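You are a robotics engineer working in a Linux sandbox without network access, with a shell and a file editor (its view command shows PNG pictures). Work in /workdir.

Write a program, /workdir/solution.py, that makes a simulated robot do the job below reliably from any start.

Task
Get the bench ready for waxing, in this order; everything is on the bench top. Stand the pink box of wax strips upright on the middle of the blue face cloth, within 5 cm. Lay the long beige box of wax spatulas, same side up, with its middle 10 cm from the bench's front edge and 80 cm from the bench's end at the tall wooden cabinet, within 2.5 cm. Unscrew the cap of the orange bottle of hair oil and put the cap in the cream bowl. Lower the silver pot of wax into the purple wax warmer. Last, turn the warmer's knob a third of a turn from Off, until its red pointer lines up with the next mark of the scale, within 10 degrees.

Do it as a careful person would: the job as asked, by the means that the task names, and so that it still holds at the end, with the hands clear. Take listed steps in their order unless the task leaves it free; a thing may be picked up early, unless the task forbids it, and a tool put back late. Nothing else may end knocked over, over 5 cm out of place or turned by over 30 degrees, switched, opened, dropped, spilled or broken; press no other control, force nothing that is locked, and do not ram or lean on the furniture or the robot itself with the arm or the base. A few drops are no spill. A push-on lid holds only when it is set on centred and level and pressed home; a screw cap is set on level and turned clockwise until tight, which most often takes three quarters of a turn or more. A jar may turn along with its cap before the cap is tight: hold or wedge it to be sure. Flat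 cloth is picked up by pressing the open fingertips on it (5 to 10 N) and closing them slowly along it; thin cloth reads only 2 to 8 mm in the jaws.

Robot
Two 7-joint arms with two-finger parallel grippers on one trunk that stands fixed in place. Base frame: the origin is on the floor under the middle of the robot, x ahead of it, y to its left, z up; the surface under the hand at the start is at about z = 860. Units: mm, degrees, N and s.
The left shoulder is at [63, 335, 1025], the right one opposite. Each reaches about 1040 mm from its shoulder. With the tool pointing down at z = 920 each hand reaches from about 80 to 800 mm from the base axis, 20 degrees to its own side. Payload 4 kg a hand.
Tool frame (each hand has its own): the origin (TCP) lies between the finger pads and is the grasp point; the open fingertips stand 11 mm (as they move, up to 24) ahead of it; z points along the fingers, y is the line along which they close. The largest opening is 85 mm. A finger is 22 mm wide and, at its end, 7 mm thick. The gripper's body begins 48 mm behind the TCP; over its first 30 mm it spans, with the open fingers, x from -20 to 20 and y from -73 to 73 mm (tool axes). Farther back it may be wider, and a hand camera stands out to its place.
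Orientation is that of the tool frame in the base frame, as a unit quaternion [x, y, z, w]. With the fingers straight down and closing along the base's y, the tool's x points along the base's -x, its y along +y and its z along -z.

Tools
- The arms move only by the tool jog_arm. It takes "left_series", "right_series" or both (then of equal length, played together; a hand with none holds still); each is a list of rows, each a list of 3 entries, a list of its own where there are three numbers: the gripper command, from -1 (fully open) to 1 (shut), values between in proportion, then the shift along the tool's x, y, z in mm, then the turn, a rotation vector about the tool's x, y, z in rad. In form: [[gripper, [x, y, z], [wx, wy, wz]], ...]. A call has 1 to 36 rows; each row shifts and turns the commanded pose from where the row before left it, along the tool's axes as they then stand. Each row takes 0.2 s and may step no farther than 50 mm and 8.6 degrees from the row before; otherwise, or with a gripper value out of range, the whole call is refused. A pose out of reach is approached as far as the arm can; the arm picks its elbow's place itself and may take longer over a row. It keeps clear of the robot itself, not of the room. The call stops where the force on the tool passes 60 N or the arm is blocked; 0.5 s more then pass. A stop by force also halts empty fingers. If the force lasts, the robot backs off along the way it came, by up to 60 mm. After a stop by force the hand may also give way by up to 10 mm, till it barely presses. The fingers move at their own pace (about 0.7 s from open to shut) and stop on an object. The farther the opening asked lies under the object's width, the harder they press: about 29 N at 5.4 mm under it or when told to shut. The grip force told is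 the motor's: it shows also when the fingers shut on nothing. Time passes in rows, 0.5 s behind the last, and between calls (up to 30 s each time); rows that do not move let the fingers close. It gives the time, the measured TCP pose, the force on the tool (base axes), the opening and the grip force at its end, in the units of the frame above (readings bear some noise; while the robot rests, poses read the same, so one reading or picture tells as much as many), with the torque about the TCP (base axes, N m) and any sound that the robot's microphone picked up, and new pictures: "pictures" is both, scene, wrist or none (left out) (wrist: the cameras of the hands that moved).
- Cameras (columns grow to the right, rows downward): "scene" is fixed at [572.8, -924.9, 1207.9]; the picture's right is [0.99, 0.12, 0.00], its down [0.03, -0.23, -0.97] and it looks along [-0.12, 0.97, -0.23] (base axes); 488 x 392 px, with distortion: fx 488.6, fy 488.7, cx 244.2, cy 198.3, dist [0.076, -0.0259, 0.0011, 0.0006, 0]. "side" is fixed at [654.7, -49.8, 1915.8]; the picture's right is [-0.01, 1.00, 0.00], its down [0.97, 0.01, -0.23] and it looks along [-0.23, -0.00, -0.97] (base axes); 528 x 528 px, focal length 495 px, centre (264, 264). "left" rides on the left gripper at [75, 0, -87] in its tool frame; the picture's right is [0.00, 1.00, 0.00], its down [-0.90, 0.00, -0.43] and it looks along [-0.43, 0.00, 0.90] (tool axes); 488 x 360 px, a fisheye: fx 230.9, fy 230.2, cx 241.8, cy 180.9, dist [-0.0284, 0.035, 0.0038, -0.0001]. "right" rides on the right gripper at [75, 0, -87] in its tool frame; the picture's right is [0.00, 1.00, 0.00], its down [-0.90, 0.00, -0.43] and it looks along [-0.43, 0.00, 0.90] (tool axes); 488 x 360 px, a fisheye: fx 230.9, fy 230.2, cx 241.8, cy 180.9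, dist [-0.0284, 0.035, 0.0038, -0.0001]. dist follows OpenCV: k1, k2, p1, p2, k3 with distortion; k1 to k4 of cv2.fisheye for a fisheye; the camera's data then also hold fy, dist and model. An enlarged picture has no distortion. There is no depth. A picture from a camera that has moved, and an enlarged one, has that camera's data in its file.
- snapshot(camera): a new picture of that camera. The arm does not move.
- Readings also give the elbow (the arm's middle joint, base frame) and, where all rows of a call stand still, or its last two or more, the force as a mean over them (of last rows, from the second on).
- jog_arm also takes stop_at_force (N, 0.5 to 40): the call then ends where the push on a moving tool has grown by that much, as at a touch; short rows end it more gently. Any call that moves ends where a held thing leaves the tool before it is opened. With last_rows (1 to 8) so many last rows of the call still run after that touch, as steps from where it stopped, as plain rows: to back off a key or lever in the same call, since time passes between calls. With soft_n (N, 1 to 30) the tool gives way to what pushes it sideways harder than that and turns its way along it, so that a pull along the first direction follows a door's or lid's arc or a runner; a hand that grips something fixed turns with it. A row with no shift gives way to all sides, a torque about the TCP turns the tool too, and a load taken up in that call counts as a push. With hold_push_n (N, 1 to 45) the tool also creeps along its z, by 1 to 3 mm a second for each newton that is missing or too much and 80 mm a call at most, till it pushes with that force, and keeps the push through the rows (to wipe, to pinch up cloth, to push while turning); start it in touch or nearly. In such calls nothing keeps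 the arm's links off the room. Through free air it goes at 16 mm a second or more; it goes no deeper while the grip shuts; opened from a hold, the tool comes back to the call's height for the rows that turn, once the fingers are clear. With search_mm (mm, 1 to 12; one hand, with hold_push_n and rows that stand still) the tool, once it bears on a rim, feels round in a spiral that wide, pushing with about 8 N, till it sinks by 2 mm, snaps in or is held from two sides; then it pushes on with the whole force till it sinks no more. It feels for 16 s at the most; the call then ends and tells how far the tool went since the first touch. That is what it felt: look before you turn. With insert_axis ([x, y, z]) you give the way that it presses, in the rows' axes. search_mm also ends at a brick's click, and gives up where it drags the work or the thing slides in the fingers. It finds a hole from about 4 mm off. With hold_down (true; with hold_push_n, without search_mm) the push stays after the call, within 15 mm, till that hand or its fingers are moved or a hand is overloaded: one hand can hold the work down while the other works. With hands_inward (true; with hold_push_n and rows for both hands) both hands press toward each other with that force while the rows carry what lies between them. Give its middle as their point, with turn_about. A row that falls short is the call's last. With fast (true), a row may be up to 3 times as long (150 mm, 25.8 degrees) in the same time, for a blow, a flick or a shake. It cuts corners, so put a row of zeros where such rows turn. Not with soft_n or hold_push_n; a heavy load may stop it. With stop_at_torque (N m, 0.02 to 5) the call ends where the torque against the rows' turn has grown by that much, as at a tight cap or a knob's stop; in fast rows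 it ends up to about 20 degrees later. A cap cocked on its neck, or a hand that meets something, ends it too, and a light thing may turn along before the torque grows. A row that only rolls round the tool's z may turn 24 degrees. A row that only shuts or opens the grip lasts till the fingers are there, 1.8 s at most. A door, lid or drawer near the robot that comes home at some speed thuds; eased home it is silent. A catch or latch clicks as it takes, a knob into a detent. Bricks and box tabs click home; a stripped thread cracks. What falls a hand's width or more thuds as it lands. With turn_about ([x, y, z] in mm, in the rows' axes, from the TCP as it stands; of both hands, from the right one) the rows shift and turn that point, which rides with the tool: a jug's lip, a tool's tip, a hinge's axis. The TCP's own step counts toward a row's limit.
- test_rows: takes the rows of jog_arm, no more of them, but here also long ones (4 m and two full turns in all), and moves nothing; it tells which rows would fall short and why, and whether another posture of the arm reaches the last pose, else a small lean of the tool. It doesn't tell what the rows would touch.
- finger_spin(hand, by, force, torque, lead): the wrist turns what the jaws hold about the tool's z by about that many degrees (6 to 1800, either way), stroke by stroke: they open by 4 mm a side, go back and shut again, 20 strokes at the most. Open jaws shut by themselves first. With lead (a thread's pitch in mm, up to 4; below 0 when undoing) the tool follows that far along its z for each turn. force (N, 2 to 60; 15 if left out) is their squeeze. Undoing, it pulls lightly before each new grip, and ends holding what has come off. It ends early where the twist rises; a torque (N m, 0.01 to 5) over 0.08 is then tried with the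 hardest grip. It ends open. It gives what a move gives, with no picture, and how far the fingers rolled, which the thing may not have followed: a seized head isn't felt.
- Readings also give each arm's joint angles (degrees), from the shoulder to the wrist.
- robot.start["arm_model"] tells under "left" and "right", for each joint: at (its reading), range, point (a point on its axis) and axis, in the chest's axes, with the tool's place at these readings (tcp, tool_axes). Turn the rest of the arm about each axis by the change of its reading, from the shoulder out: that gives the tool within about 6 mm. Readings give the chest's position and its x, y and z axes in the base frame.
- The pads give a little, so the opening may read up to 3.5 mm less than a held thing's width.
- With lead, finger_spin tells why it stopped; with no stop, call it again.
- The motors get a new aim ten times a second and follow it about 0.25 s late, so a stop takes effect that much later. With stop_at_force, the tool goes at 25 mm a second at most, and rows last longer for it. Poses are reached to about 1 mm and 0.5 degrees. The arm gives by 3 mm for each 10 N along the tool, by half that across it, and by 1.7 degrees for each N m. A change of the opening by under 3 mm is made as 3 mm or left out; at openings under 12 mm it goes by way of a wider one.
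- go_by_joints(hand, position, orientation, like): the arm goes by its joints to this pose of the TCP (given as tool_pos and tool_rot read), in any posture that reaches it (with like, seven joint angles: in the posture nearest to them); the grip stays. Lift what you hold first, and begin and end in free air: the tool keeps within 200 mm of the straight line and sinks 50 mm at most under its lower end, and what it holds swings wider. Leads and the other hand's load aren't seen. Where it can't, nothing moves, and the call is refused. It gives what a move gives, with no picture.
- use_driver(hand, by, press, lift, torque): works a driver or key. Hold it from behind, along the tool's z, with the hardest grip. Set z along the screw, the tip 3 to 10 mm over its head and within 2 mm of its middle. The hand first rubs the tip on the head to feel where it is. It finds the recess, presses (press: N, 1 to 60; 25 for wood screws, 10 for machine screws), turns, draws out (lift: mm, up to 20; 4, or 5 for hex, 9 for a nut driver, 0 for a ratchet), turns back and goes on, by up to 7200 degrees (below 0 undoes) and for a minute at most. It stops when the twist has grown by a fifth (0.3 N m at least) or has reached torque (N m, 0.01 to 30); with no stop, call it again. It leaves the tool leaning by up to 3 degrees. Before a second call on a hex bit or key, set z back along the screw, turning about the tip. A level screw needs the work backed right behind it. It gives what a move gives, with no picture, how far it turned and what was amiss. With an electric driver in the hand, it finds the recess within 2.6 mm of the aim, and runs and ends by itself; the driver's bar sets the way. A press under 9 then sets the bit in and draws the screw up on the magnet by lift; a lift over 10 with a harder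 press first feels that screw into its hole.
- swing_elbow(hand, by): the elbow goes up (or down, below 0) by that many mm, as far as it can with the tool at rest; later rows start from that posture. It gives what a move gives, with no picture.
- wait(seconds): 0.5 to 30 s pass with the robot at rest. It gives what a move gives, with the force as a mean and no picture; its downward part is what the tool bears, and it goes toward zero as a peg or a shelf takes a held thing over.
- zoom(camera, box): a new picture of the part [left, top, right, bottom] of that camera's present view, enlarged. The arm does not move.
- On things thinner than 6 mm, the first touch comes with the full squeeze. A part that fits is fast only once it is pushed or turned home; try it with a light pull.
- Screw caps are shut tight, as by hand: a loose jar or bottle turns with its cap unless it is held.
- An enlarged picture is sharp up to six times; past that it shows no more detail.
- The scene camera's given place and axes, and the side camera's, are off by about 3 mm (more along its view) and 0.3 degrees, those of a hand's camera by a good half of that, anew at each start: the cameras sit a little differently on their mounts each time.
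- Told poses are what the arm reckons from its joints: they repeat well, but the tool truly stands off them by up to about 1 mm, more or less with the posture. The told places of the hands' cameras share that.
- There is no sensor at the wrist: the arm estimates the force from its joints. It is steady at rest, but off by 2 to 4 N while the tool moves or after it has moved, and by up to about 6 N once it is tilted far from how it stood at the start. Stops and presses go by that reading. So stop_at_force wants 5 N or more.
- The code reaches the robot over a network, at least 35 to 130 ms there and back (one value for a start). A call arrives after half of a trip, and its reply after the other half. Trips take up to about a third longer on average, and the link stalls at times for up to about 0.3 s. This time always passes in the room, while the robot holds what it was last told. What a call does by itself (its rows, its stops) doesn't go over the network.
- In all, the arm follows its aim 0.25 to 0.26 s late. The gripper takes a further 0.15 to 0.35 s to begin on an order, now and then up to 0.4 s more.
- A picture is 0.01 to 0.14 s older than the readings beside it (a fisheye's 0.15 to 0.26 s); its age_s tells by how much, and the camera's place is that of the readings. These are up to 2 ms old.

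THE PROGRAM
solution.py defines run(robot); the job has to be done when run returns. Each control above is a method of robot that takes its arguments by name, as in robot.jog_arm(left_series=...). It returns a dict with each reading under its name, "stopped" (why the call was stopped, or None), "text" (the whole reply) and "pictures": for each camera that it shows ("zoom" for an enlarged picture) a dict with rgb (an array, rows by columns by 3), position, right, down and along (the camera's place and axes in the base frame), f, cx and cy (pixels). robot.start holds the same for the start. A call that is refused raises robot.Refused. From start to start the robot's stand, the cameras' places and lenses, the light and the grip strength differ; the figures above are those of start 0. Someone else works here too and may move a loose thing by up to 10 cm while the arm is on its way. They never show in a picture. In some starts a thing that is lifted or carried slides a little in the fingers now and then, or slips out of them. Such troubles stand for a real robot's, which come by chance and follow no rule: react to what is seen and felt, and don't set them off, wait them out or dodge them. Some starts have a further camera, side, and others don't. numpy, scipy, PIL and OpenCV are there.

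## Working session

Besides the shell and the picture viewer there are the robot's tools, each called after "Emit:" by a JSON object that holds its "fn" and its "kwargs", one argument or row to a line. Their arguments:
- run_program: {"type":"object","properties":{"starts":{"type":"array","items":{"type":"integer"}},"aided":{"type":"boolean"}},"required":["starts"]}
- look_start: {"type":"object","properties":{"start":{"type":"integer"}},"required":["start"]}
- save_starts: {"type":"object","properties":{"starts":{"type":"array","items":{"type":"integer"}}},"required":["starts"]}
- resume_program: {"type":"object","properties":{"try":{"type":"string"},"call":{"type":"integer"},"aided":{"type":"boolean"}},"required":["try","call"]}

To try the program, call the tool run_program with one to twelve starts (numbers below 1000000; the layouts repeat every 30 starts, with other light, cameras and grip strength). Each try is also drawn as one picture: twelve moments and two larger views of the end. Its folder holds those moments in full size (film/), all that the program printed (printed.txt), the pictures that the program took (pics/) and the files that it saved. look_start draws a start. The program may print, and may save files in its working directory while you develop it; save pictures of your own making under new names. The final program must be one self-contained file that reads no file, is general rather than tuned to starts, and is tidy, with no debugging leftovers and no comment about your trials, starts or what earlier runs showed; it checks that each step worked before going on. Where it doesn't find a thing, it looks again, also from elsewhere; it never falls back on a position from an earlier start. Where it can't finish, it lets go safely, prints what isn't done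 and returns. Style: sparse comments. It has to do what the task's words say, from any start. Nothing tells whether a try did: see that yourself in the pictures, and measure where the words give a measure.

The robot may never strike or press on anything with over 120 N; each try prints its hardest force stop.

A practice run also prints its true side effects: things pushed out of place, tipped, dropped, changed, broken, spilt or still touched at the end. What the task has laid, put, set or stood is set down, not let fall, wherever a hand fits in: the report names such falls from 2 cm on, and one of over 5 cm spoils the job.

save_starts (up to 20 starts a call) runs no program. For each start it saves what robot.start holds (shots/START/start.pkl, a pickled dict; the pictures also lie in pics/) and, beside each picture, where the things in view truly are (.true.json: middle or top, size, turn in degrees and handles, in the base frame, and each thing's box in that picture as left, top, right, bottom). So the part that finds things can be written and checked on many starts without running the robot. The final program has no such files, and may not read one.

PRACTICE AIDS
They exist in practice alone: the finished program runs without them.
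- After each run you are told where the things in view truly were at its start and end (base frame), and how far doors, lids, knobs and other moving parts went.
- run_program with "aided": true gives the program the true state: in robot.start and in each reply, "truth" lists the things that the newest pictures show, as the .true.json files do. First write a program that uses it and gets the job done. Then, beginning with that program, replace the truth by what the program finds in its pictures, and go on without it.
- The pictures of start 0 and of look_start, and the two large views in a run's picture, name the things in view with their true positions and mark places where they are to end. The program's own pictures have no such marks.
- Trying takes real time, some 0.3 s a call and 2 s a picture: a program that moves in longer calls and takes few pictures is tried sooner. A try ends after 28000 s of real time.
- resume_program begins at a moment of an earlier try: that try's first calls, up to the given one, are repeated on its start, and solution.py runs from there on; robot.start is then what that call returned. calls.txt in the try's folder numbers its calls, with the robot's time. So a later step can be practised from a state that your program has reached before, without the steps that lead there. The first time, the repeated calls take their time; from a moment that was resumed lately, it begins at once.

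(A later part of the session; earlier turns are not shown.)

Emit:
{"fn": "run_program", "kwargs": {
  "starts": [2,3,4,5,6,7],
  "aided": true
}}

```text
start 2: the program ran to its end; ended at 191 s after 118 calls; force stops 0; side effects: hair oil/cap tipped; wax strips box broken; picture: runs/007_start2/film.png
truly, at the start (base frame, mm): wax strips box middle [390.0, 170.0, 935.0], turned -90.0 degrees; face cloth middle [411.0, 449.0, 863.0], its own corners [[256.0, 608.0, 863.0], [253.0, 305.0, 863.0], [557.0, 297.0, 863.0], [559.0, 599.0, 866.0]], 100% lying open; wax spatulas box middle [430.0, -20.0, 885.0], turned -90.0 degrees; grooming bench front top [395.0, -370.0, 860.0], turned -90.0 degrees; hair oil bottle middle [530.0, -220.0, 940.0], turned -90.0 degrees; wax pot middle [582.0, 100.0, 889.0], turned -90.0 degrees; wax warmer top [850.0, 60.0, 920.0], turned -90.0 degrees; wax warmer dial middle [757.0, 60.0, 895.0], turned to 0.0 degrees (shut 0.0, open 240.0); hair oil bottle cap middle [530.0, -220.0, 1015.0], turned -90.0 degrees; lather bowl middle [500.0, -350.0, 883.0], turned -90.0 degrees; heated hair roller middle [650.0, -400.0, 891.0], turned -90.0 degrees
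truly, at the end (base frame, mm): wax strips box middle [411.0, 449.0, 940.0], turned -90.0 degrees; face cloth middle [411.0, 449.0, 863.0], its own corners [[256.0, 608.0, 863.0], [253.0, 305.0, 863.0], [557.0, 297.0, 863.0], [559.0, 599.0, 866.0]], 100% lying open; wax spatulas box middle [370.0, -201.0, 885.0], turned -90.0 degrees; grooming bench front top [395.0, -370.0, 860.0], turned -90.0 degrees; hair oil bottle middle [529.0, -220.0, 940.0], turned -90.0 degrees; wax pot middle [832.0, 61.0, 949.0], turned -93.0 degrees; wax warmer top [850.0, 61.0, 920.0], turned -90.0 degrees; wax warmer dial middle [757.0, 61.0, 895.0], turned to 115.7 degrees (shut 0.0, open 240.0); wax warmer middle [847.0, 61.0, 911.0], turned -90.0 degrees; steamer water tank middle [778.0, 239.0, 927.0], turned -90.0 degrees; face steamer switch middle [870.0, 188.0, 925.0], turned to -8.0 degrees (shut -8.0, open 8.0); heated hair roller middle [880.0, -90.0, 938.0], turned -90.0 degrees; face steamer middle [835.0, 240.0, 957.0], turned -90.0 degrees; hair piece middle [622.0, 287.0, 863.0], its own corners [[585.0, 408.0, 863.0], [591.0, 167.0, 863.0], [651.0, 166.0, 864.0], [646.0, 407.0, 863.0]], 100% lying open; heated hair roller middle [880.0, -132.0, 938.0], turned -90.0 degrees; steam nozzle middle [838.0, 240.0, 1079.0], turned to -0.0 degrees (shut 0.0, open 40.0)
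truly, parts that move: wax warmer dial turns from 0 (shut) to 240 (open) degrees: 0 at the start, 0 to 115.9 on the way, 115.7 at the end; beauty fridge door turns from 0 (shut) to 110 (open) degrees: 0 at the start, 0 to 0 on the way, 0 at the end; face roller stone turns from 0 (shut) to 360 (open) degrees: 7.1 at the start, 7 to 7.1 on the way, 7 at the end; beauty fridge switch turns from -8 (shut) to 8 (open) degrees: -8 at the start, -8 to -8 on the way, -8 at the end; left top bench drawer slides from 0 (shut) to 360 (open) mm: 0 at the start, 0 to 0 on the way, 0 at the end; middle top bench drawer slides from 0 (shut) to 360 (open) mm: 0 at the start, 0 to 0 on the way, 0 at the end; left glasses arm turns from 0 (shut) to 88 (open) degrees: -0 at the start, -0 to -0 on the way, -0 at the end; make-up mirror head turns from 0 (shut) to 180 (open) degrees: 12 at the start, 12 to 12 on the way, 12 at the end
[ 0.5 -0.3 -0.4] 0.2 F [0.0, 1.7, -0.7] T [0.08, 0.04, 0.07] w 85.3 0.0 J [-112  -57 -121   73  -36   34  163] 
163.2  r [713.2  61.3 904.1] err [-0.3  1.3  0.1] 0.3 F [-0.9, 2.3, -0.2] T [0.08, 0.08, -0.17] w 42.0 0.1 J [-116  -61 -124   70  -38   32  164] 
165.4 knobin r [738.2  60.  903.5] err [-0.3  0.  -0.5] 0.3 F [-1.7, 2.1, -0.4] T [-0.1, -0.07, -0.26] w 42.0 0.1 J [-120  -62 -124   64  -38   34  164] 
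167.1 turn -25 r [739.   63.5 903. ] err [ 0.5 -0.3 -0.2] 0.3 F [-0.4, 1.6, -0.2] T [-0.01, 0.02, -0.04] w 42.0 0.0 J [-119  -75 -112   41  -24   59  154] 
168.9 grip 18 r [738.7  63.6 903.8]  F [-0.2, 1.5, -0.5] T [-0.07, 0.03, -0.04] w 23.5 16.4 J [-119  -75 -112   41  -24   59  154] 
171.1 turn 15 r [739.   58.  904.7] err [0.5 0.3 1. ] 0.4 F [2.4, 3.0, 1.2] T [-0.03, 0.1, 0.16] w 23.5 17.1 J [-131  -52 -147   75  -39   17  170] 
172.3 grip 38 r [738.2  58.1 903.8]  F [-0.2, 1.4, -0.3] T [0.05, -0.03, 0.04] w 38.4 0.1 J [-130  -52 -146   75  -39   17  170] 
DIAL 39.4 [757.0, 60.0, 895.0]
174.6 turn -25 r [739.3  63.2 903. ] err [ 0.8 -0.6 -0.2] 0.3 F [0.4, 2.2, 0.1] T [-0.02, 0.2, -0.09] w 38.4 0.1 J [-120  -73 -120   41  -14   58  150] 
176.7 grip 18 r [738.9  63.7 903. ]  F [0.5, 2.1, 0.3] T [0.01, 0.26, -0.07] w 23.5 16.7 J [-120  -73 -120   41  -14   58  150] 
178.8 turn 15 r [738.8  58.  903.9] err [0.3 0.3 0.2] 0.4 F [1.8, 4.7, 0.2] T [-0.03, 0.36, -0.28] w 23.5 16.0 J [-132  -52 -149   75  -35   17  168] 
180.0 grip 38 r [738.4  57.1 904. ]  F [0.2, 3.0, 0.3] T [-0.04, 0.26, -0.19] w 38.4 0.1 J [-132  -52 -149   75  -35   16  168] 
DIAL 78.1 [757.0, 60.0, 895.0]
182.3 turn -25 r [738.4  64.2 903.8] err [-0.1  0.4  0.6] 0.2 F [-0.3, 1.6, 0.1] T [0.05, 0.2, -0.12] w 38.4 0.0 J [-120  -73 -120   41  -14   58  150] 
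184.0 grip 18 r [738.5  64.1 903.6]  F [-0.4, 2.2, 0.2] T [-0.05, 0.23, -0.17] w 23.9 16.4 J [-120  -73 -120   41  -14   58  150] 
186.2 turn 15 r [738.9  58.3 904.1] err [0.4 0.6 0.4] 0.3 F [2.0, 4.4, -0.6] T [0.0, 0.07, 0.09] w 23.5 16.4 J [-132  -51 -150   75  -32   16  165] 
187.3 grip 38 r [738.5  57.7 904.1]  F [-0.8, 2.5, -0.2] T [-0.08, 0.01, -0.01] w 38.4 0.0 J [-132  -52 -150   75  -32   17  165] 
DIAL 115.7 [757.0, 61.0, 895.0]
189.4 turn 0 r [738.5  60.  903.1] err [ 0.   0.  -0.9] 0.3 F [-0.5, 3.1, 0.0] T [-0.17, 0.11, -0.02] w 38.4 0.0 J [-123  -59 -134   65  -24   31  155] 
190.9  r [698.4  59.8 923.2] err [-0.1 -0.2  0.1] 0.2 F [0.3, 2.1, -1.1] T [-0.17, 0.24, -0.03] w 38.4 0.2 J [-118  -55 -132   72  -23   30  154]

start 3: the program ran to its end; ended at 187 s after 119 calls; force stops 0; side effects: wax strips box broken; picture: runs/007_start3/film.png
truly, at the start (base frame, mm): wax strips box middle [390.0, 120.0, 935.0], turned -90.0 degrees; face cloth middle [411.0, 399.0, 863.0], its own corners [[256.0, 558.0, 863.0], [253.0, 255.0, 863.0], [557.0, 247.0, 863.0], [559.0, 549.0, 866.0]], 100% lying open; wax spatulas box middle [430.0, -70.0, 885.0], turned -90.0 degrees; grooming bench front top [395.0, -420.0, 860.0], turned -90.0 degrees; hair oil bottle middle [530.0, -270.0, 940.0], turned -90.0 degrees; wax pot middle [582.0, 50.0, 889.0], turned -90.0 degrees; wax warmer top [850.0, 10.0, 920.0], turned -90.0 degrees; wax warmer dial middle [757.0, 10.0, 895.0], turned to 0.0 degrees (shut 0.0, open 240.0); hair oil bottle cap middle [530.0, -270.0, 1015.0], turned -90.0 degrees; hair piece middle [622.0, 237.0, 863.0], its own corners [[585.0, 358.0, 863.0], [591.0, 117.0, 863.0], [651.0, 116.0, 864.0], [646.0, 357.0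, 863.0]], 100% lying open; eye serum bottle cap middle [600.0, 400.0, 945.0], turned -90.0 degrees; lather bowl middle [500.0, -400.0, 883.0], turned -90.0 degrees; eye serum bottle middle [600.0, 400.0, 905.0], turned -90.0 degrees
truly, at the end (base frame, mm): wax strips box middle [410.0, 398.0, 940.0], turned -90.0 degrees; face cloth middle [411.0, 399.0, 863.0], its own corners [[256.0, 558.0, 863.0], [253.0, 255.0, 863.0], [557.0, 247.0, 863.0], [559.0, 549.0, 866.0]], 100% lying open; wax spatulas box middle [370.0, -250.0, 885.0], turned -90.0 degrees; grooming bench front top [395.0, -420.0, 860.0], turned -90.0 degrees; hair oil bottle middle [530.0, -270.0, 940.0], turned -90.0 degrees; wax pot middle [832.0, 8.0, 949.0], turned -82.0 degrees; wax warmer top [850.0, 10.0, 920.0], turned -90.0 degrees; wax warmer dial middle [756.0, 10.0, 895.0], turned to 120.5 degrees (shut 0.0, open 240.0); wax warmer middle [847.0, 10.0, 911.0], turned -90.0 degrees; steamer water tank middle [778.0, 189.0, 927.0], turned -90.0 degrees; face steamer switch middle [870.0, 138.0, 925.0], turned to -8.0 degrees (shut -8.0, open 8.0); heated hair roller middle [880.0, -140.0, 938.0], turned -90.0 degrees; face steamer middle [835.0, 190.0, 957.0], turned -90.0 degrees; hair piece middle [622.0, 237.0, 863.0], its own corners [[585.0, 358.0, 863.0], [591.0, 117.0, 863.0], [651.0, 116.0, 864.0], [646.0, 357.0, 863.0]], 100% lying open; heated hair roller middle [880.0, -182.0, 938.0], turned -90.0 degrees; steam nozzle middle [838.0, 190.0, 1079.0], turned to -0.0 degrees (shut 0.0, open 40.0)
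truly, parts that move: wax warmer dial turns from 0 (shut) to 240 (open) degrees: 0 at the start, 0 to 120.5 on the way, 120.5 at the end; beauty fridge door turns from 0 (shut) to 110 (open) degrees: 0 at the start, 0 to 0 on the way, 0 at the end; face roller stone turns from 0 (shut) to 360 (open) degrees: 7.1 at the start, 7.1 to 7.1 on the way, 7.1 at the end; beauty fridge switch turns from -8 (shut) to 8 (open) degrees: -8 at the start, -8 to -8 on the way, -8 at the end; left glasses arm turns from 0 (shut) to 88 (open) degrees: -0 at the start, -0 to -0 on the way, -0 at the end; make-up mirror head turns from 0 (shut) to 180 (open) degrees: 12 at the start, 12 to 12 on the way, 12 at the end; roller set lid turns from 0 (shut) to 85 (open) degrees: -0 at the start, -0 to -0 on the way, -0 at the end; roller set switch turns from -8 (shut) to 8 (open) degrees: -8 at the start, -8 to -8 on the way, -8 at the end
0.09, 0.09, 0.03] w 85.1 0.2 J [ 22  31 -36  72  57  62 111] 
158.4 knobpre r [685.6  10.2 933.5] err [-0.4  0.2 -1.5] 0.3 F [-0.9, 0.7, -0.3] T [-0.2, 0.06, 0.14] w 85.1 0.0 J [ 24  45 -27  82  73  44  91] 
160.3  r [713.4   9.8 905.1] err [-0.1 -0.2  1.1] 0.2 F [-0.7, 0.0, 1.5] T [-0.1, 0.32, 0.09] w 42.3 0.0 J [ 24  49 -25  78  75  43  91] 
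162.3 knobin r [738.3   9.6 903. ] err [-0.2 -0.4 -1. ] 0.2 F [-1.3, 0.5, -0.3] T [-0.11, -0.04, 0.13] w 42.3 0.0 J [ 23  52 -26  73  73  43  96] 
163.9 turn -25 r [738.5  15.3 904.6] err [0.  1.5 1.4] 0.4 F [-0.3, 0.2, -0.4] T [0.02, 0.03, 0.03] w 42.3 0.2 J [ 35  61 -21  55  72  66 114] 
165.7 grip 18 r [738.3  14.3 904.8]  F [0.0, 2.3, 1.4] T [-0.31, 0.05, -0.15] w 23.5 20.2 J [ 35  60 -21  56  72  66 114] 
167.9 turn 15 r [738.3   7.3 905.6] err [-0.2 -0.4  1.9] 0.2 F [-0.1, 0.1, 4.3] T [-0.24, 0.18, 0.0] w 23.5 20.5 J [ 17  48 -25  82  79  26  81] 
169.8 grip 38 r [738.2   7.3 905.4]  F [-0.6, 1.6, -0.1] T [-0.26, 0.08, 0.06] w 38.4 0.0 J [ 17  48 -25  82  79  26  80] 
DIAL 40.7 [757.0, 10.0, 895.0]
172.1 turn -25 r [739.   14.6 901.4] err [ 0.5  0.8 -1.8] 0.6 F [-1.6, 0.4, -1.2] T [-0.09, -0.07, 0.1] w 38.4 0.1 J [ 35  61 -21  55  72  66 115] 
173.9 grip 18 r [739.   13.  901.7]  F [-1.0, -1.3, -0.6] T [-0.14, 0.1, -0.24] w 23.5 20.5 J [ 35  61 -21  55  72  67 115] 
176.1 turn 15 r [738.3   9.1 902. ] err [-0.2  1.4 -1.7] 0.8 F [0.2, 2.5, -3.8] T [-0.27, 0.09, 0.01] w 23.5 20.3 J [ 17  48 -24  82  79  24  81] 
177.5 grip 38 r [738.3   8.9 903.2]  F [-0.1, 0.5, -0.7] T [-0.1, 0.06, 0.19] w 38.4 0.1 J [ 17  48 -24  82  79  25  80] 
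DIAL 81.1 [756.0, 11.0, 895.0]
179.7 turn -25 r [738.4  14.4 904. ] err [-0.1  0.6  0.8] 0.4 F [0.3, 0.4, -0.1] T [-0.04, 0.2, 0.01] w 38.4 0.0 J [ 35  60 -20  56  72  66 115] 
181.1 grip 18 r [738.3  14.5 903.9]  F [0.1, 0.7, -0.3] T [-0.05, 0.19, 0.02] w 24.1 20.9 J [ 35  60 -20  56  72  66 115] 
183.2 turn 15 r [738.4   7.6 904.4] err [-0.1 -0.1  0.7] 0.1 F [-2.4, 2.6, 2.3] T [-0.19, 0.08, 0.05] w 24.1 20.2 J [ 17  48 -25  82  78  26  82]  heard: click
184.4 grip 38 r [739.3   6.6 903.4]  F [-0.7, 1.4, 0.0] T [-0.23, 0.07, -0.03] w 38.4 0.1 J [ 17  48 -24  82  78  26  82] 
DIAL 120.5 [756.0, 10.0, 895.0]
185.7 turn 0 r [738.3  10.  904.8] err [-0.2  0.   0.8] 0.5 F [-0.6, 0.2, 0.1] T [-0.1, 0.07, 0.06] w 38.4 0.0 J [ 23  52 -25  72  72  44  97] 
187.3  r [698.6  10.3 924.5] err [ 0.3  0.3 -0.3] 0.1 F [1.3, 0.3, -1.3] T [-0.01, 0.13, 0.08] w 38.4 0.2 J [ 25  46 -25  79  72  44  92]

start 4: the program ran to its end; ended at 191 s after 118 calls; force stops 0; side effects: wax strips box broken; wax spatulas box broken; picture: runs/007_start4/film.png
truly, at the start (base frame, mm): wax strips box middle [340.0, 70.0, 935.0], turned -90.0 degrees; face cloth middle [361.0, 349.0, 863.0], its own corners [[206.0, 508.0, 863.0], [203.0, 205.0, 863.0], [507.0, 197.0, 863.0], [509.0, 499.0, 866.0]], 100% lying open; wax spatulas box middle [380.0, -120.0, 885.0], turned -90.0 degrees; grooming bench front top [345.0, -470.0, 860.0], turned -90.0 degrees; hair oil bottle middle [480.0, -320.0, 940.0], turned -90.0 degrees; wax pot middle [532.0, 0.0, 889.0], turned -90.0 degrees; wax warmer top [800.0, -40.0, 920.0], turned -90.0 degrees; wax warmer dial middle [706.0, -40.0, 895.0], turned to 0.0 degrees (shut 0.0, open 240.0); hair oil bottle cap middle [480.0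, -320.0, 1015.0], turned -90.0 degrees; hair piece middle [572.0, 187.0, 863.0], its own corners [[535.0, 308.0, 863.0], [541.0, 67.0, 863.0], [601.0, 66.0, 864.0], [596.0, 307.0, 863.0]], 100% lying open; eye serum bottle cap middle [550.0, 350.0, 945.0], turned -90.0 degrees; eye serum bottle middle [550.0, 350.0, 905.0], turned -90.0 degrees; steam nozzle middle [788.0, 140.0, 1079.0], turned to -0.0 degrees (shut 0.0, open 40.0); steamer water tank middle [728.0, 139.0, 927.0], turned -90.0 degrees; beauty fridge door middle [662.0, 374.0, 1031.0], turned to 0.0 degrees (shut 0.0, open 110.0); lather bowl middle [450.0, -450.0, 883.0], turned -90.0 degrees
truly, at the end (base frame, mm): wax strips box middle [362.0, 348.0, 940.0], turned -90.0 degrees; face cloth middle [361.0, 349.0, 863.0], its own corners [[206.0, 508.0, 863.0], [203.0, 205.0, 863.0], [507.0, 197.0, 863.0], [509.0, 499.0, 866.0]], 100% lying open; wax spatulas box middle [320.0, -300.0, 885.0], turned -90.0 degrees; grooming bench front top [345.0, -470.0, 860.0], turned -90.0 degrees; hair oil bottle middle [479.0, -320.0, 940.0], turned -90.0 degrees; wax pot middle [782.0, -42.0, 949.0], turned -83.0 degrees; wax warmer top [800.0, -41.0, 920.0], turned -89.0 degrees; wax warmer dial middle [707.0, -42.0, 895.0], turned to 117.5 degrees (shut 0.0, open 240.0); wax warmer middle [797.0, -41.0, 911.0], turned -89.0 degrees; steamer water tank middle [728.0, 139.0, 927.0], turned -90.0 degrees; face steamer switch middle [820.0, 88.0, 925.0], turned to -8.0 degrees (shut -8.0, open 8.0); heated hair roller middle [830.0, -190.0, 938.0], turned -90.0 degrees; face steamer middle [785.0, 140.0, 957.0], turned -90.0 degrees; hair piece middle [572.0, 187.0, 863.0], its own corners [[535.0, 308.0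, 863.0], [541.0, 67.0, 863.0], [601.0, 66.0, 864.0], [596.0, 307.0, 863.0]], 100% lying open; heated hair roller middle [830.0, -232.0, 938.0], turned -90.0 degrees; steam nozzle middle [788.0, 140.0, 1079.0], turned to -0.0 degrees (shut 0.0, open 40.0)
truly, parts that move: wax warmer dial turns from 0 (shut) to 240 (open) degrees: 0 at the start, 0 to 117.5 on the way, 117.5 at the end; steam nozzle turns from 0 (shut) to 40 (open) degrees: -0 at the start, -0 to -0 on the way, -0 at the end; beauty fridge door turns from 0 (shut) to 110 (open) degrees: 0 at the start, 0 to 0 on the way, 0 at the end; face roller stone turns from 0 (shut) to 360 (open) degrees: 7.1 at the start, 7.1 to 7.1 on the way, 7.1 at the end; beauty fridge switch turns from -8 (shut) to 8 (open) degrees: -8 at the start, -8 to -8 on the way, -8 at the end; left glasses arm turns from 0 (shut) to 88 (open) degrees: -0 at the start, -0 to -0 on the way, -0 at the end; make-up mirror head turns from 0 (shut) to 180 (open) degrees: 12 at the start, 12 to 12 on the way, 12 at the end; roller set lid turns from 0 (shut) to 85 (open) degrees: -0 at the start, -0 to -0 on the way, -0 at the end
0]}
159.2 knobhigh r [ 586.5  -39.6 1114.9] err [ 0.5  0.4 -0.1] 0.3 F [0.7, 1.1, -0.5] T [-0.02, 0.2, 0.04] w 84.8 0.0 J [ 40  18  -3  87  38  49 118] 
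161.1 knobpre r [636.2 -40.4 934.7] err [ 0.2 -0.4 -0.3] 0.3 F [0.9, 2.1, -0.7] T [-0.16, 0.15, 0.03] w 84.8 0.0 J [44 34  9 98 57 24 94] 
162.9  r [662.8 -40.3 903.7] err [ 0.3 -0.3 -0.3] 0.3 F [-0.1, 2.2, 0.0] T [-0.22, 0.22, -0.03] w 42.5 0.0 J [43 39 12 95 57 20 93] 
164.8 knobin r [687.8 -39.7 904.5] err [0.3 0.3 0.5] 0.4 F [-2.6, 1.8, -1.1] T [-0.13, -0.23, 0.08] w 42.5 0.0 J [40 41  8 91 55 22 97] 
166.3 turn -25 r [687.1 -36.  903.7] err [-0.4  0.2  0.5] 0.4 F [0.6, 1.0, 0.7] T [0.0, 0.24, -0.04] w 42.5 0.0 J [ 46  50   7  76  55  48 111] 
168.1 grip 18 r [686.9 -35.5 903.6]  F [0.6, 2.6, 0.4] T [0.01, 0.25, 0.08] w 23.5 16.6 J [ 46  50   7  77  55  48 111] 
170.2 turn 15 r [686.9 -42.1 903.9] err [-0.6  0.2  0.2] 0.6 F [-2.6, 3.9, -1.9] T [-0.08, -0.19, 0.02] w 23.5 16.3 J [38 39 15 99 58  0 86] 
171.4 grip 38 r [687.3 -43.6 904.1]  F [-1.2, 1.6, -1.8] T [0.07, -0.14, -0.09] w 38.5 0.1 J [39 39 16 99 58  0 86] 
DIAL 39.6 [707.0, -42.0, 895.0]
173.6 turn -25 r [688.4 -36.  903.4] err [0.9 0.2 0.2] 0.4 F [1.1, 1.7, -2.7] T [-0.15, 0.04, 0.05] w 38.5 0.1 J [ 46  49   6  77  57  48 110] 
175.4 grip 18 r [687.9 -36.  903.6]  F [1.6, -0.6, -1.4] T [-0.27, 0.24, -0.07] w 23.5 16.6 J [ 46  49   6  77  57  48 110] 
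177.7 turn 15 r [687.7 -41.6 904.3] err [0.2 0.7 0.6] 0.3 F [1.1, 0.9, 1.3] T [-0.17, 0.06, 0.12] w 23.5 16.6 J [37 39 13 98 59  2 86] 
178.9 grip 38 r [687.1 -42.2 904. ]  F [0.9, 2.1, -1.6] T [-0.05, 0.03, -0.02] w 38.5 0.0 J [37 39 13 98 59  1 86] 
DIAL 79.1 [707.0, -41.0, 895.0]
181.2 turn -25 r [687.1 -35.2 903.5] err [-0.4  1.   0.3] 0.4 F [1.4, 1.3, -1.4] T [-0.07, 0.18, -0.01] w 38.5 0.1 J [ 45  50   4  76  58  50 109] 
183.0 grip 18 r [687.2 -35.3 903.4]  F [1.1, 3.6, -1.1] T [-0.05, 0.18, -0.04] w 24.0 16.7 J [ 45  50   4  76  58  50 109] 
185.1 turn 15 r [687.4 -42.3 904.1] err [-0.1  0.   0.4] 0.5 F [-0.3, 4.3, -1.3] T [-0.06, 0.09, 0.15] w 23.5 15.6 J [36 39 13 98 59  1 87] 
186.3 grip 38 r [688.2 -43.1 904. ]  F [0.1, 0.1, -1.7] T [0.12, -0.11, 0.11] w 38.5 0.1 J [37 39 13 98 59  2 86] 
DIAL 117.5 [707.0, -42.0, 895.0]
188.4 turn 0 r [687.5 -40.2 902.7] err [ 0.  -0.2 -1.3] 0.3 F [1.6, 0.8, -1.3] T [-0.05, 0.23, 0.17] w 38.5 0.0 J [37 41  5 91 58 23 95] 
190.8  r [647.9 -39.6 923.3] err [0.4 0.6 0.6] 0.1 F [-0.4, 1.0, -1.8] T [0.06, -0.12, 0.0] w 38.5 0.2 J [41 36  6 97 60 24 92]

start 5: the program ran to its end; ended at 192 s after 118 calls; force stops 0; side effects: wax strips box broken; picture: runs/007_start5/film.png
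truly, at the start (base frame, mm): wax strips box middle [440.0, 70.0, 935.0], turned -90.0 degrees; face cloth middle [461.0, 349.0, 863.0], its own corners [[306.0, 508.0, 863.0], [303.0, 205.0, 863.0], [607.0, 197.0, 863.0], [609.0, 499.0, 866.0]], 100% lying open; wax spatulas box middle [480.0, -120.0, 885.0], turned -90.0 degrees; grooming bench front top [445.0, -470.0, 860.0], turned -90.0 degrees; hair oil bottle middle [580.0, -320.0, 940.0], turned -90.0 degrees; wax pot middle [632.0, 0.0, 889.0], turned -90.0 degrees; wax warmer top [900.0, -40.0, 920.0], turned -90.0 degrees; wax warmer dial middle [806.0, -40.0, 895.0], turned to 0.0 degrees (shut 0.0, open 240.0); hair oil bottle cap middle [580.0, -320.0, 1015.0], turned -90.0 degrees; hair piece middle [672.0, 187.0, 863.0], its own corners [[635.0, 308.0, 863.0], [641.0, 67.0, 863.0], [701.0, 66.0, 864.0], [696.0, 307.0, 863.0]], 100% lying open; eye serum bottle cap middle [650.0, 350.0, 945.0], turned -90.0 degrees
truly, at the end (base frame, mm): wax strips box middle [462.0, 349.0, 940.0], turned -90.0 degrees; face cloth middle [461.0, 349.0, 863.0], its own corners [[306.0, 508.0, 863.0], [303.0, 205.0, 863.0], [607.0, 197.0, 863.0], [609.0, 499.0, 866.0]], 100% lying open; wax spatulas box middle [419.0, -352.0, 885.0], turned -91.0 degrees; grooming bench front top [445.0, -470.0, 860.0], turned -90.0 degrees; hair oil bottle middle [578.0, -320.0, 940.0], turned -90.0 degrees; wax pot middle [883.0, -42.0, 949.0], turned -84.0 degrees; wax warmer top [900.0, -40.0, 920.0], turned -90.0 degrees; wax warmer dial middle [806.0, -40.0, 895.0], turned to 121.9 degrees (shut 0.0, open 240.0); wax warmer middle [897.0, -40.0, 911.0], turned -90.0 degrees; steamer water tank middle [828.0, 139.0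, 927.0], turned -90.0 degrees; face steamer switch middle [920.0, 88.0, 925.0], turned to -8.0 degrees (shut -8.0, open 8.0); heated hair roller middle [930.0, -190.0, 938.0], turned -90.0 degrees; face steamer middle [885.0, 140.0, 957.0], turned -90.0 degrees; hair piece middle [672.0, 187.0, 863.0], its own corners [[635.0, 308.0, 863.0], [641.0, 67.0, 863.0], [701.0, 66.0, 864.0], [696.0, 307.0, 863.0]], 100% lying open; heated hair roller middle [930.0, -232.0, 938.0], turned -90.0 degrees; steam nozzle middle [888.0, 140.0, 1079.0], turned to -0.0 degrees (shut 0.0, open 40.0)
truly, parts that move: wax warmer dial turns from 0 (shut) to 240 (open) degrees: 0 at the start, 0 to 122 on the way, 121.9 at the end; beauty fridge door turns from 0 (shut) to 110 (open) degrees: 0 at the start, 0 to 0 on the way, 0 at the end; face roller stone turns from 0 (shut) to 360 (open) degrees: 7.1 at the start, 7.1 to 7.1 on the way, 7.1 at the end; beauty fridge switch turns from -8 (shut) to 8 (open) degrees: -8 at the start, -8 to -8 on the way, -8 at the end; left glasses arm turns from 0 (shut) to 88 (open) degrees: -0 at the start, -0 to -0 on the way, -0 at the end; make-up mirror head turns from 0 (shut) to 180 (open) degrees: 12 at the start, 12 to 12 on the way, 12 at the end; roller set lid turns from 0 (shut) to 85 (open) degrees: -0 at the start, -0 to -0 on the way, -0 at the end; roller set switch turns from -8 (shut) to 8 (open) degrees: -8 at the start, -8 to -8 on the way, -8 at the end
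1, 0.07] w 85.1 0.1 J [ 27  28 -12  71  39  50 127] 
163.7 knobpre r [736.3 -40.1 934.1] err [ 0.3 -0.1 -0.9] 0.1 F [0.6, -0.4, 1.7] T [-0.08, 0.14, 0.35] w 85.1 0.0 J [ 31  43   0  79  48  29 111] 
165.4  r [762.5 -41.1 903.4] err [ 0.  -1.1 -0.6] 0.2 F [-0.1, -0.8, 0.6] T [-0.05, -0.03, 0.35] w 42.5 0.1 J [ 30  48   0  76  48  27 112] 
167.6 knobin r [787.2 -38.8 904.5] err [-0.3  1.2  0.5] 0.2 F [-0.3, -0.3, -0.4] T [-0.12, -0.19, 0.11] w 42.5 0.0 J [ 28  51  -3  69  47  30 116] 
169.2 turn -25 r [787.5 -35.4 904.2] err [0.  0.8 1. ] 0.4 F [0.5, -0.3, 2.1] T [-0.21, 0.28, 0.1] w 42.5 0.1 J [ 38  60   2  54  52  53 125] 
170.9 grip 18 r [787.4 -36.3 903.9]  F [-0.6, -0.1, -0.5] T [-0.37, -0.04, 0.14] w 23.5 20.0 J [ 38  59   2  54  52  53 125] 
173.2 turn 15 r [787.3 -43.1 904.7] err [-0.2 -0.8  1. ] 0.4 F [-2.6, -1.7, 1.8] T [-0.07, -0.22, 0.04] w 23.5 20.2 J [ 19  48  -8  77  44  14 113] 
174.4 grip 38 r [787.6 -42.6 904.5]  F [1.5, 0.3, 1.1] T [-0.11, 0.15, 0.11] w 38.5 0.0 J [ 19  48  -8  77  44  14 113] 
DIAL 40.6 [807.0, -40.0, 895.0]
176.8 turn -25 r [787.7 -36.  902.7] err [ 0.2  0.2 -0.5] 0.3 F [0.4, 0.1, 1.4] T [-0.17, 0.23, 0.13] w 38.5 0.1 J [ 37  60   1  54  53  54 125] 
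178.2 grip 18 r [787.5 -36.4 903.5]  F [-1.0, -1.4, 3.5] T [-0.31, 0.2, 0.1] w 23.5 20.8 J [ 37  60   1  54  53  54 125] 
180.4 turn 15 r [787.6 -42.4 904.3] err [ 0.1 -0.1  0.6] 0.4 F [-1.0, 0.5, 2.1] T [-0.37, -0.33, -0.08] w 23.5 19.3 J [ 19  48  -8  77  43  15 114] 
181.6 grip 38 r [787.4 -42.1 903. ]  F [-0.7, -1.4, 2.5] T [-0.09, -0.02, 0.27] w 38.5 0.0 J [ 19  48  -8  77  43  14 114] 
DIAL 81.4 [807.0, -40.0, 895.0]
184.0 turn -25 r [787.6 -35.6 903.4] err [0.1 0.6 0.2] 0.5 F [0.9, 0.0, 2.3] T [-0.1, 0.35, 0.03] w 38.5 0.1 J [ 38  60   2  54  52  54 125] 
185.2 grip 18 r [787.7 -35.8 903.6]  F [1.4, -1.1, 2.3] T [-0.02, 0.38, 0.12] w 24.0 20.0 J [ 38  60   2  54  52  54 125] 
187.3 turn 15 r [787.4 -42.4 904.2] err [-0.1 -0.1  0.5] 0.3 F [-1.4, -0.4, 0.0] T [-0.12, -0.29, 0.06] w 24.0 20.0 J [ 19  48  -8  77  44  14 113]  heard: click
188.6 grip 38 r [787.5 -42.3 904.3]  F [-0.7, 0.4, 1.0] T [-0.18, -0.09, 0.02] w 38.5 0.1 J [ 19  48  -8  77  44  14 113] 
DIAL 121.9 [806.0, -40.0, 895.0]
189.9 turn 0 r [787.3 -40.6 903.4] err [-0.2 -0.6 -0.6] 0.1 F [-0.1, 1.2, 1.7] T [-0.23, 0.03, -0.07] w 38.5 0.1 J [ 27  51  -4  70  48  30 116] 
191.5  r [747.8 -39.9 923.3] err [ 0.5  0.7 -0.1] 0.2 F [-1.4, -0.4, 0.0] T [0.15, -0.29, 0.1] w 38.5 0.1 J [ 31  45   0  78  48  28 112]

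start 6: the program ran to its end; ended at 194 s after 119 calls; force stops 0; side effects: none; picture: runs/007_start6/film.png
truly, at the start (base frame, mm): wax strips box middle [390.0, 170.0, 935.0], turned -90.0 degrees; face cloth middle [411.0, 449.0, 863.0], its own corners [[256.0, 608.0, 863.0], [253.0, 305.0, 863.0], [557.0, 297.0, 863.0], [559.0, 599.0, 866.0]], 100% lying open; wax spatulas box middle [430.0, -20.0, 885.0], turned -90.0 degrees; grooming bench front top [395.0, -370.0, 860.0], turned -90.0 degrees; hair oil bottle middle [530.0, -220.0, 940.0], turned -90.0 degrees; wax pot middle [582.0, 100.0, 889.0], turned -90.0 degrees; wax warmer top [850.0, 60.0, 920.0], turned -90.0 degrees; wax warmer dial middle [757.0, 60.0, 895.0], turned to 0.0 degrees (shut 0.0, open 240.0); hair oil bottle cap middle [530.0, -220.0, 1015.0], turned -90.0 degrees; lather bowl middle [500.0, -350.0, 883.0], turned -90.0 degrees; hair piece middle [622.0, 287.0, 863.0], its own corners [[585.0, 408.0, 863.0], [591.0, 167.0, 863.0], [651.0, 166.0, 864.0], [646.0, 407.0, 863.0]], 100% lying open
truly, at the end (base frame, mm): wax strips box middle [411.0, 449.0, 940.0], turned -90.0 degrees; face cloth middle [411.0, 449.0, 863.0], its own corners [[256.0, 608.0, 863.0], [253.0, 305.0, 863.0], [557.0, 297.0, 863.0], [559.0, 599.0, 866.0]], 100% lying open; wax spatulas box middle [371.0, -200.0, 885.0], turned -90.0 degrees; grooming bench front top [395.0, -370.0, 860.0], turned -90.0 degrees; hair oil bottle middle [530.0, -220.0, 940.0], turned -90.0 degrees; wax pot middle [834.0, 60.0, 949.0], turned -83.0 degrees; wax warmer top [852.0, 60.0, 920.0], turned -90.0 degrees; wax warmer dial middle [758.0, 61.0, 895.0], turned to 120.7 degrees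 (shut 0.0, open 240.0); wax warmer middle [849.0, 60.0, 911.0], turned -90.0 degrees; steamer water tank middle [778.0, 239.0, 927.0], turned -90.0 degrees; face steamer switch middle [870.0, 188.0, 925.0], turned to -8.0 degrees (shut -8.0, open 8.0); heated hair roller middle [880.0, -90.0, 938.0], turned -90.0 degrees; face steamer middle [835.0, 240.0, 957.0], turned -90.0 degrees; hair piece middle [622.0, 287.0, 863.0], its own corners [[585.0, 408.0, 863.0], [591.0, 167.0, 863.0], [651.0, 166.0, 864.0], [646.0, 407.0, 863.0]], 100% lying open; heated hair roller middle [880.0, -132.0, 938.0], turned -90.0 degrees; steam nozzle middle [838.0, 240.0, 1079.0], turned to -0.0 degrees (shut 0.0, open 40.0)
truly, parts that move: wax warmer dial turns from 0 (shut) to 240 (open) degrees: 0 at the start, 0 to 120.7 on the way, 120.7 at the end; beauty fridge door turns from 0 (shut) to 110 (open) degrees: 0 at the start, 0 to 0 on the way, 0 at the end; face roller stone turns from 0 (shut) to 360 (open) degrees: 7.1 at the start, 7.1 to 7.1 on the way, 7.1 at the end; beauty fridge switch turns from -8 (shut) to 8 (open) degrees: -8 at the start, -8 to -8 on the way, -8 at the end; left glasses arm turns from 0 (shut) to 88 (open) degrees: -0 at the start, -0 to -0 on the way, -0 at the end; make-up mirror head turns from 0 (shut) to 180 (open) degrees: 12 at the start, 12 to 12 on the way, 12 at the end; roller set lid turns from 0 (shut) to 85 (open) degrees: -0 at the start, -0 to -0 on the way, -0 at the end; roller set switch turns from -8 (shut) to 8 (open) degrees: -8 at the start, -8 to -8 on the way, -8 at the end
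.3, 1.8] T [0.28, 0.23, 0.28] w 85.1 0.2 J [ 31  36 -31  63  57  66 111] 
164.0 knobpre r [686.2  59.4 935.8] err [ 0.2 -0.6  0.8] 0.3 F [0.1, -0.7, 1.3] T [-0.01, 0.07, 0.25] w 85.1 0.0 J [ 31  48 -23  74  68  48  94] 
166.1  r [712.4  59.7 903.3] err [-1.1 -0.3 -0.7] 0.4 F [0.0, 0.1, 1.0] T [0.08, -0.02, 0.12] w 42.5 0.0 J [ 30  52 -22  70  69  46  96] 
168.3 knobin r [739.4  60.6 904.9] err [0.9 0.6 0.9] 0.4 F [0.0, -2.9, 1.4] T [0.07, -0.11, 0.25] w 42.2 0.1 J [ 29  55 -23  65  68  46 100] 
169.9 turn -25 r [737.7  63.4 902.5] err [-0.8 -0.4 -0.7] 0.6 F [0.9, 0.3, 2.0] T [-0.01, 0.19, -0.1] w 42.2 0.0 J [ 41  66 -18  41  67  71 121] 
171.7 grip 18 r [737.4  63.9 903.7]  F [0.3, -0.1, 1.7] T [0.1, 0.07, -0.15] w 23.7 19.6 J [ 41  66 -18  41  67  71 121] 
173.9 turn 15 r [738.1  58.4 904.1] err [-0.4  0.7  0.4] 0.4 F [-1.9, -0.8, 0.6] T [0.19, 0.07, 0.25] w 23.7 19.8 J [ 23  51 -22  76  72  28  85] 
175.1 grip 38 r [739.5  56.8 902.9]  F [0.8, -0.4, 0.6] T [0.18, 0.18, -0.02] w 38.5 0.0 J [ 23  51 -22  75  73  28  85] 
DIAL 40.8 [757.0, 61.0, 895.0]
177.7 turn -25 r [738.   63.8 903.6] err [-0.5 -0.   0.4] 0.3 F [0.4, -0.6, 2.0] T [0.12, 0.12, -0.21] w 38.5 0.1 J [ 41  66 -18  41  67  71 121] 
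179.2 grip 18 r [737.9  64.1 903.6]  F [-0.4, -0.9, 2.2] T [0.11, 0.23, -0.14] w 23.7 19.2 J [ 41  66 -18  42  67  71 121] 
181.4 turn 15 r [738.   58.9 904.3] err [-0.5  1.2  0.6] 0.2 F [-2.6, -1.2, 1.7] T [0.09, 0.3, 0.32] w 23.7 19.3 J [ 23  51 -22  75  73  29  84] 
182.7 grip 38 r [739.4  58.  904.2]  F [0.2, -1.2, 1.0] T [0.21, -0.01, 0.1] w 38.5 0.1 J [ 23  51 -23  75  73  29  84] 
DIAL 80.6 [758.0, 61.0, 895.0]
185.2 turn -25 r [737.4  63.8 903.3] err [-1.1 -0.   0.1] 0.1 F [0.2, -0.4, 1.6] T [0.1, 0.21, 0.01] w 38.5 0.1 J [ 40  66 -19  43  68  71 120] 
186.4 grip 18 r [737.4  64.  903.4]  F [0.3, -0.7, 1.1] T [0.21, 0.28, -0.03] w 24.1 19.7 J [ 40  66 -19  42  68  71 120] 
188.6 turn 15 r [737.8  58.3 903.7] err [-0.7  0.6  0. ] 0.3 F [-1.8, 0.2, 2.0] T [0.02, 0.39, 0.18] w 24.1 19.4 J [ 23  51 -22  76  73  28  84]  heard: click
189.8 grip 38 r [739.4  56.9 903.9]  F [-0.5, -1.8, 1.0] T [0.15, -0.1, 0.15] w 38.5 0.1 J [ 23  51 -22  76  73  28  84] 
DIAL 120.7 [758.0, 61.0, 895.0]
191.5 turn 0 r [737.9  60.6 904. ] err [-0.6  0.6  0. ] 0.1 F [0.1, -0.6, 0.3] T [0.17, -0.07, 0.18] w 38.5 0.0 J [ 29  55 -23  65  68  46  99] 
193.8  r [698.7  60.6 923.3] err [ 0.8  0.  -0.7] 0.1 F [2.0, -0.6, 0.9] T [0.15, 0.3, 0.03] w 38.5 0.1 J [ 31  50 -23  72  68  47  95]

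start 7: the program ran to its end; ended at 195 s after 118 calls; force stops 0; side effects: wax strips box broken; wax spatulas box broken; picture: runs/007_start7/film.png
truly, at the start (base frame, mm): wax strips box middle [390.0, 120.0, 935.0], turned -90.0 degrees; face cloth middle [411.0, 399.0, 863.0], its own corners [[256.0, 558.0, 863.0], [253.0, 255.0, 863.0], [557.0, 247.0, 863.0], [559.0, 549.0, 866.0]], 100% lying open; wax spatulas box middle [430.0, -70.0, 885.0], turned -90.0 degrees; grooming bench front top [395.0, -420.0, 860.0], turned -90.0 degrees; hair oil bottle middle [530.0, -270.0, 940.0], turned -90.0 degrees; wax pot middle [582.0, 50.0, 889.0], turned -90.0 degrees; wax warmer top [850.0, 10.0, 920.0], turned -90.0 degrees; wax warmer dial middle [757.0, 10.0, 895.0], turned to 0.0 degrees (shut 0.0, open 240.0); hair oil bottle cap middle [530.0, -270.0, 1015.0], turned -90.0 degrees; hair piece middle [622.0, 237.0, 863.0], its own corners [[585.0, 358.0, 863.0], [591.0, 117.0, 863.0], [651.0, 116.0, 864.0], [646.0, 357.0, 863.0]], 100% lying open; lather bowl middle [500.0, -400.0, 883.0], turned -90.0 degrees; eye serum bottle cap middle [600.0, 400.0, 945.0], turned -90.0 degrees
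truly, at the end (base frame, mm): wax strips box middle [411.0, 398.0, 940.0], turned -90.0 degrees; face cloth middle [411.0, 399.0, 863.0], its own corners [[256.0, 558.0, 863.0], [253.0, 255.0, 863.0], [557.0, 247.0, 863.0], [559.0, 549.0, 866.0]], 100% lying open; wax spatulas box middle [370.0, -251.0, 885.0], turned -90.0 degrees; grooming bench front top [395.0, -420.0, 860.0], turned -90.0 degrees; hair oil bottle middle [530.0, -270.0, 940.0], turned -90.0 degrees; wax pot middle [834.0, 8.0, 949.0], turned -83.0 degrees; wax warmer top [850.0, 10.0, 920.0], turned -90.0 degrees; wax warmer dial middle [757.0, 10.0, 895.0], turned to 119.8 degrees (shut 0.0, open 240.0); wax warmer middle [847.0, 10.0, 911.0], turned -90.0 degrees; steamer water tank middle [778.0, 189.0, 927.0], turned -90.0 degrees; face steamer switch middle [870.0, 138.0, 925.0], turned to -8.0 degrees (shut -8.0, open 8.0); heated hair roller middle [880.0, -140.0, 938.0], turned -90.0 degrees; face steamer middle [835.0, 190.0, 957.0], turned -90.0 degrees; hair piece middle [622.0, 237.0, 863.0], its own corners [[585.0, 358.0, 863.0], [591.0, 117.0, 863.0], [651.0, 116.0, 864.0], [646.0, 357.0, 863.0]], 100% lying open; heated hair roller middle [880.0, -182.0, 938.0], turned -90.0 degrees; steam nozzle middle [838.0, 190.0, 1079.0], turned to -0.0 degrees (shut 0.0, open 40.0)
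truly, parts that move: wax warmer dial turns from 0 (shut) to 240 (open) degrees: 0 at the start, 0 to 119.8 on the way, 119.8 at the end; beauty fridge door turns from 0 (shut) to 110 (open) degrees: 0 at the start, 0 to 0 on the way, 0 at the end; face roller stone turns from 0 (shut) to 360 (open) degrees: 7.1 at the start, 7.1 to 7.1 on the way, 7.1 at the end; beauty fridge switch turns from -8 (shut) to 8 (open) degrees: -8 at the start, -8 to -8 on the way, -8 at the end; left glasses arm turns from 0 (shut) to 88 (open) degrees: -0 at the start, -0 to -0 on the way, -0 at the end; make-up mirror head turns from 0 (shut) to 180 (open) degrees: 12 at the start, 12 to 12 on the way, 12 at the end; roller set lid turns from 0 (shut) to 85 (open) degrees: -0 at the start, -0 to -0 on the way, -0 at the end; roller set switch turns from -8 (shut) to 8 (open) degrees: -8 at the start, -8 to -8 on the way, -8 at the end
36.4    9.2 1115.7] err [ 0.4 -0.8  0.7] 0.3 F [2.1, -0.2, 0.7] T [0.3, 0.35, 0.05] w 85.3 0.1 J [ 34  28 -14  72  44  55 118] 
167.1 knobpre r [685.2   9.9 934.3] err [-0.8 -0.1 -0.7] 0.4 F [1.9, 0.4, 1.0] T [0.18, 0.43, -0.05] w 85.3 0.1 J [ 37  42  -4  82  55  34 100] 
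169.2  r [714.    9.8 904.4] err [ 0.5 -0.2  0.4] 0.2 F [1.4, 0.7, 1.6] T [0.2, 0.27, -0.13] w 42.4 0.0 J [ 35  46  -3  78  56  32 100] 
171.2 knobin r [738.2   9.8 903.8] err [-0.3 -0.2 -0.2] 0.2 F [1.7, -1.0, 1.6] T [0.41, 0.35, 0.09] w 42.4 0.0 J [ 33  49  -5  74  55  33 103] 
172.9 turn -25 r [738.   13.8 904.2] err [-0.5 -0.   1. ] 0.3 F [2.1, 0.7, 0.3] T [0.18, 0.24, -0.08] w 42.4 0.1 J [ 42  59  -2  55  56  59 119] 
174.2 grip 18 r [737.6  13.6 903.9]  F [-0.4, -0.7, 1.8] T [0.16, 0.29, -0.17] w 23.7 21.9 J [ 42  59  -2  55  56  59 119] 
176.4 turn 15 r [738.2   8.2 904.4] err [-0.3  0.5  0.7] 0.5 F [-1.1, -0.2, 2.1] T [0.25, 0.37, 0.14] w 23.7 22.0 J [28 46 -5 82 55 16 96] 
177.6 grip 38 r [739.1   7.1 903.4]  F [2.3, 0.2, 2.1] T [0.09, 0.48, -0.04] w 38.4 0.0 J [27 46 -5 82 55 15 96] 
DIAL 40.1 [757.0, 11.0, 895.0]
180.1 turn -25 r [738.5  14.7 903.7] err [0.  0.9 0.5] 0.1 F [2.6, -0.5, 0.3] T [0.27, 0.09, -0.13] w 38.4 0.1 J [ 42  59  -3  56  57  59 119] 
181.3 grip 18 r [738.4  14.7 903.5]  F [2.2, -0.8, 0.3] T [0.28, 0.03, -0.02] w 23.7 21.8 J [ 42  59  -3  56  57  59 119] 
183.5 turn 15 r [738.2   7.7 904.3] err [-0.3  0.   0.6] 0.5 F [1.6, -0.1, 2.8] T [0.29, 0.48, 0.19] w 23.7 22.0 J [28 46 -4 83 57 14 93] 
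184.7 grip 38 r [738.1   7.9 904.4]  F [2.1, 0.3, 2.2] T [0.13, 0.51, -0.07] w 38.4 0.1 J [29 46 -3 83 57 14 92] 
DIAL 80.0 [757.0, 10.0, 895.0]
187.2 turn -25 r [739.3  13.5 903.4] err [ 0.8 -0.3  0.2] 0.5 F [3.0, 0.1, 0.9] T [0.13, 0.32, -0.16] w 38.4 0.1 J [ 41  59  -4  56  58  59 118] 
188.6 grip 18 r [739.1  13.8 903.3]  F [2.6, 0.2, 1.0] T [0.18, 0.27, -0.13] w 23.9 21.3 J [ 41  59  -4  56  58  59 118] 
190.9 turn 15 r [738.8   7.4 904.1] err [ 0.3 -0.3  0.4] 0.1 F [2.0, -1.5, 1.3] T [0.3, 0.34, 0.35] w 23.9 22.0 J [27 46 -5 82 58 16 93]  heard: click
192.1 grip 38 r [738.8   7.5 904.2]  F [2.2, -1.2, 1.0] T [0.26, 0.39, 0.06] w 38.4 0.0 J [27 46 -5 82 58 16 93] 
DIAL 119.8 [757.0, 10.0, 895.0]
193.6 turn 0 r [738.1   8.6 903.5] err [-0.4 -1.4 -0.5] 0.2 F [1.9, -1.7, 1.2] T [0.44, 0.34, 0.16] w 38.4 0.1 J [ 32  49  -7  74  57  34 103] 
195.2  r [697.8   9.8 923.8] err [-0.3  1.2  0.3] 0.2 F [1.7, -1.0, 1.2] T [0.29, 0.31, 0.02] w 38.4 0.0 J [35 44 -6 81 58 34 98]
```

```bash
cd /workdir; for d in $(ls -d runs/* | tail -6); do echo == $d; grep -E "CHANGE|EXC|DIAL|left the tool|blocked|reach|fix" $d/printed.txt | cut -c1-200| sed -e 's/  */ /g' | head -30; done
```

```text
== runs/007_start2
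 CHANGE lather bowl [500.0, -350.0, 883.0] -> [500.0, -350.0, 943.0] -90.0 0
 CHANGE hair oil bottle cap [500.0, -350.0, 876.0] -> [499.0, -350.0, 934.0] -90.0 0
 CHANGE lather bowl [500.0, -350.0, 943.0] -> [502.0, -349.0, 885.0] -87.0 0
 CHANGE hair oil bottle cap [499.0, -350.0, 934.0] -> [497.0, -358.0, 877.0] 164.0 180
fix [-5.99741082 -0.70330909 0. ]
DIAL 39.4 [757.0, 60.0, 895.0]
DIAL 78.1 [757.0, 60.0, 895.0]
DIAL 115.7 [757.0, 61.0, 895.0]
== runs/007_start3
fix [2.16544283 0.63405728 0. ]
DIAL 40.7 [757.0, 10.0, 895.0]
DIAL 81.1 [756.0, 11.0, 895.0]
DIAL 120.5 [756.0, 10.0, 895.0]
== runs/007_start4
 CHANGE lather bowl [450.0, -450.0, 883.0] -> [449.0, -452.0, 943.0] -90.0 0
 CHANGE hair oil bottle cap [450.0, -450.0, 883.0] -> [451.0, -453.0, 934.0] -90.0 0
 CHANGE lather bowl [449.0, -452.0, 943.0] -> [446.0, -460.0, 889.0] -76.0 15
 CHANGE hair oil bottle cap [451.0, -453.0, 934.0] -> [629.0, -438.0, 870.0] 177.0 0
 CHANGE lather bowl [446.0, -460.0, 889.0] -> [457.0, -459.0, 893.0] -77.0 37
 CHANGE lather bowl [457.0, -459.0, 893.0] -> [439.0, -460.0, 883.0] -73.0 0
fix [0.09312778 3.22301612 0. ]
DIAL 39.6 [707.0, -42.0, 895.0]
DIAL 79.1 [707.0, -41.0, 895.0]
DIAL 117.5 [707.0, -42.0, 895.0]
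== runs/007_start5
 CHANGE wax spatulas box [480.0, -120.0, 885.0] -> [476.0, -172.0, 885.0] -90.0 0
fix [ 1.12671542 -0.07177884 0. ]
DIAL 40.6 [807.0, -40.0, 895.0]
DIAL 81.4 [807.0, -40.0, 895.0]
DIAL 121.9 [806.0, -40.0, 895.0]
== runs/007_start6
 CHANGE lather bowl [500.0, -350.0, 883.0] -> [501.0, -351.0, 943.0] -90.0 0
 CHANGE hair oil bottle cap [500.0, -351.0, 880.0] -> [501.0, -352.0, 934.0] 90.0 0
 CHANGE lather bowl [501.0, -351.0, 943.0] -> [507.0, -344.0, 886.0] -91.0 6
 CHANGE hair oil bottle cap [501.0, -352.0, 934.0] -> [603.0, -445.0, 870.0] 6.0 0
 CHANGE lather bowl [507.0, -344.0, 886.0] -> [490.0, -350.0, 893.0] -92.0 35
 CHANGE lather bowl [490.0, -350.0, 893.0] -> [507.0, -349.0, 883.0] -115.0 0
fix [1.12671542 1.92822116 0. ]
DIAL 40.8 [757.0, 61.0, 895.0]
DIAL 80.6 [758.0, 61.0, 895.0]
DIAL 120.7 [758.0, 61.0, 895.0]
== runs/007_start7
fix [ 2.16544283 -0.36594272 0. ]
DIAL 40.1 [757.0, 11.0, 895.0]
DIAL 80.0 [757.0, 10.0, 895.0]
DIAL 119.8 [757.0, 10.0, 895.0]
```

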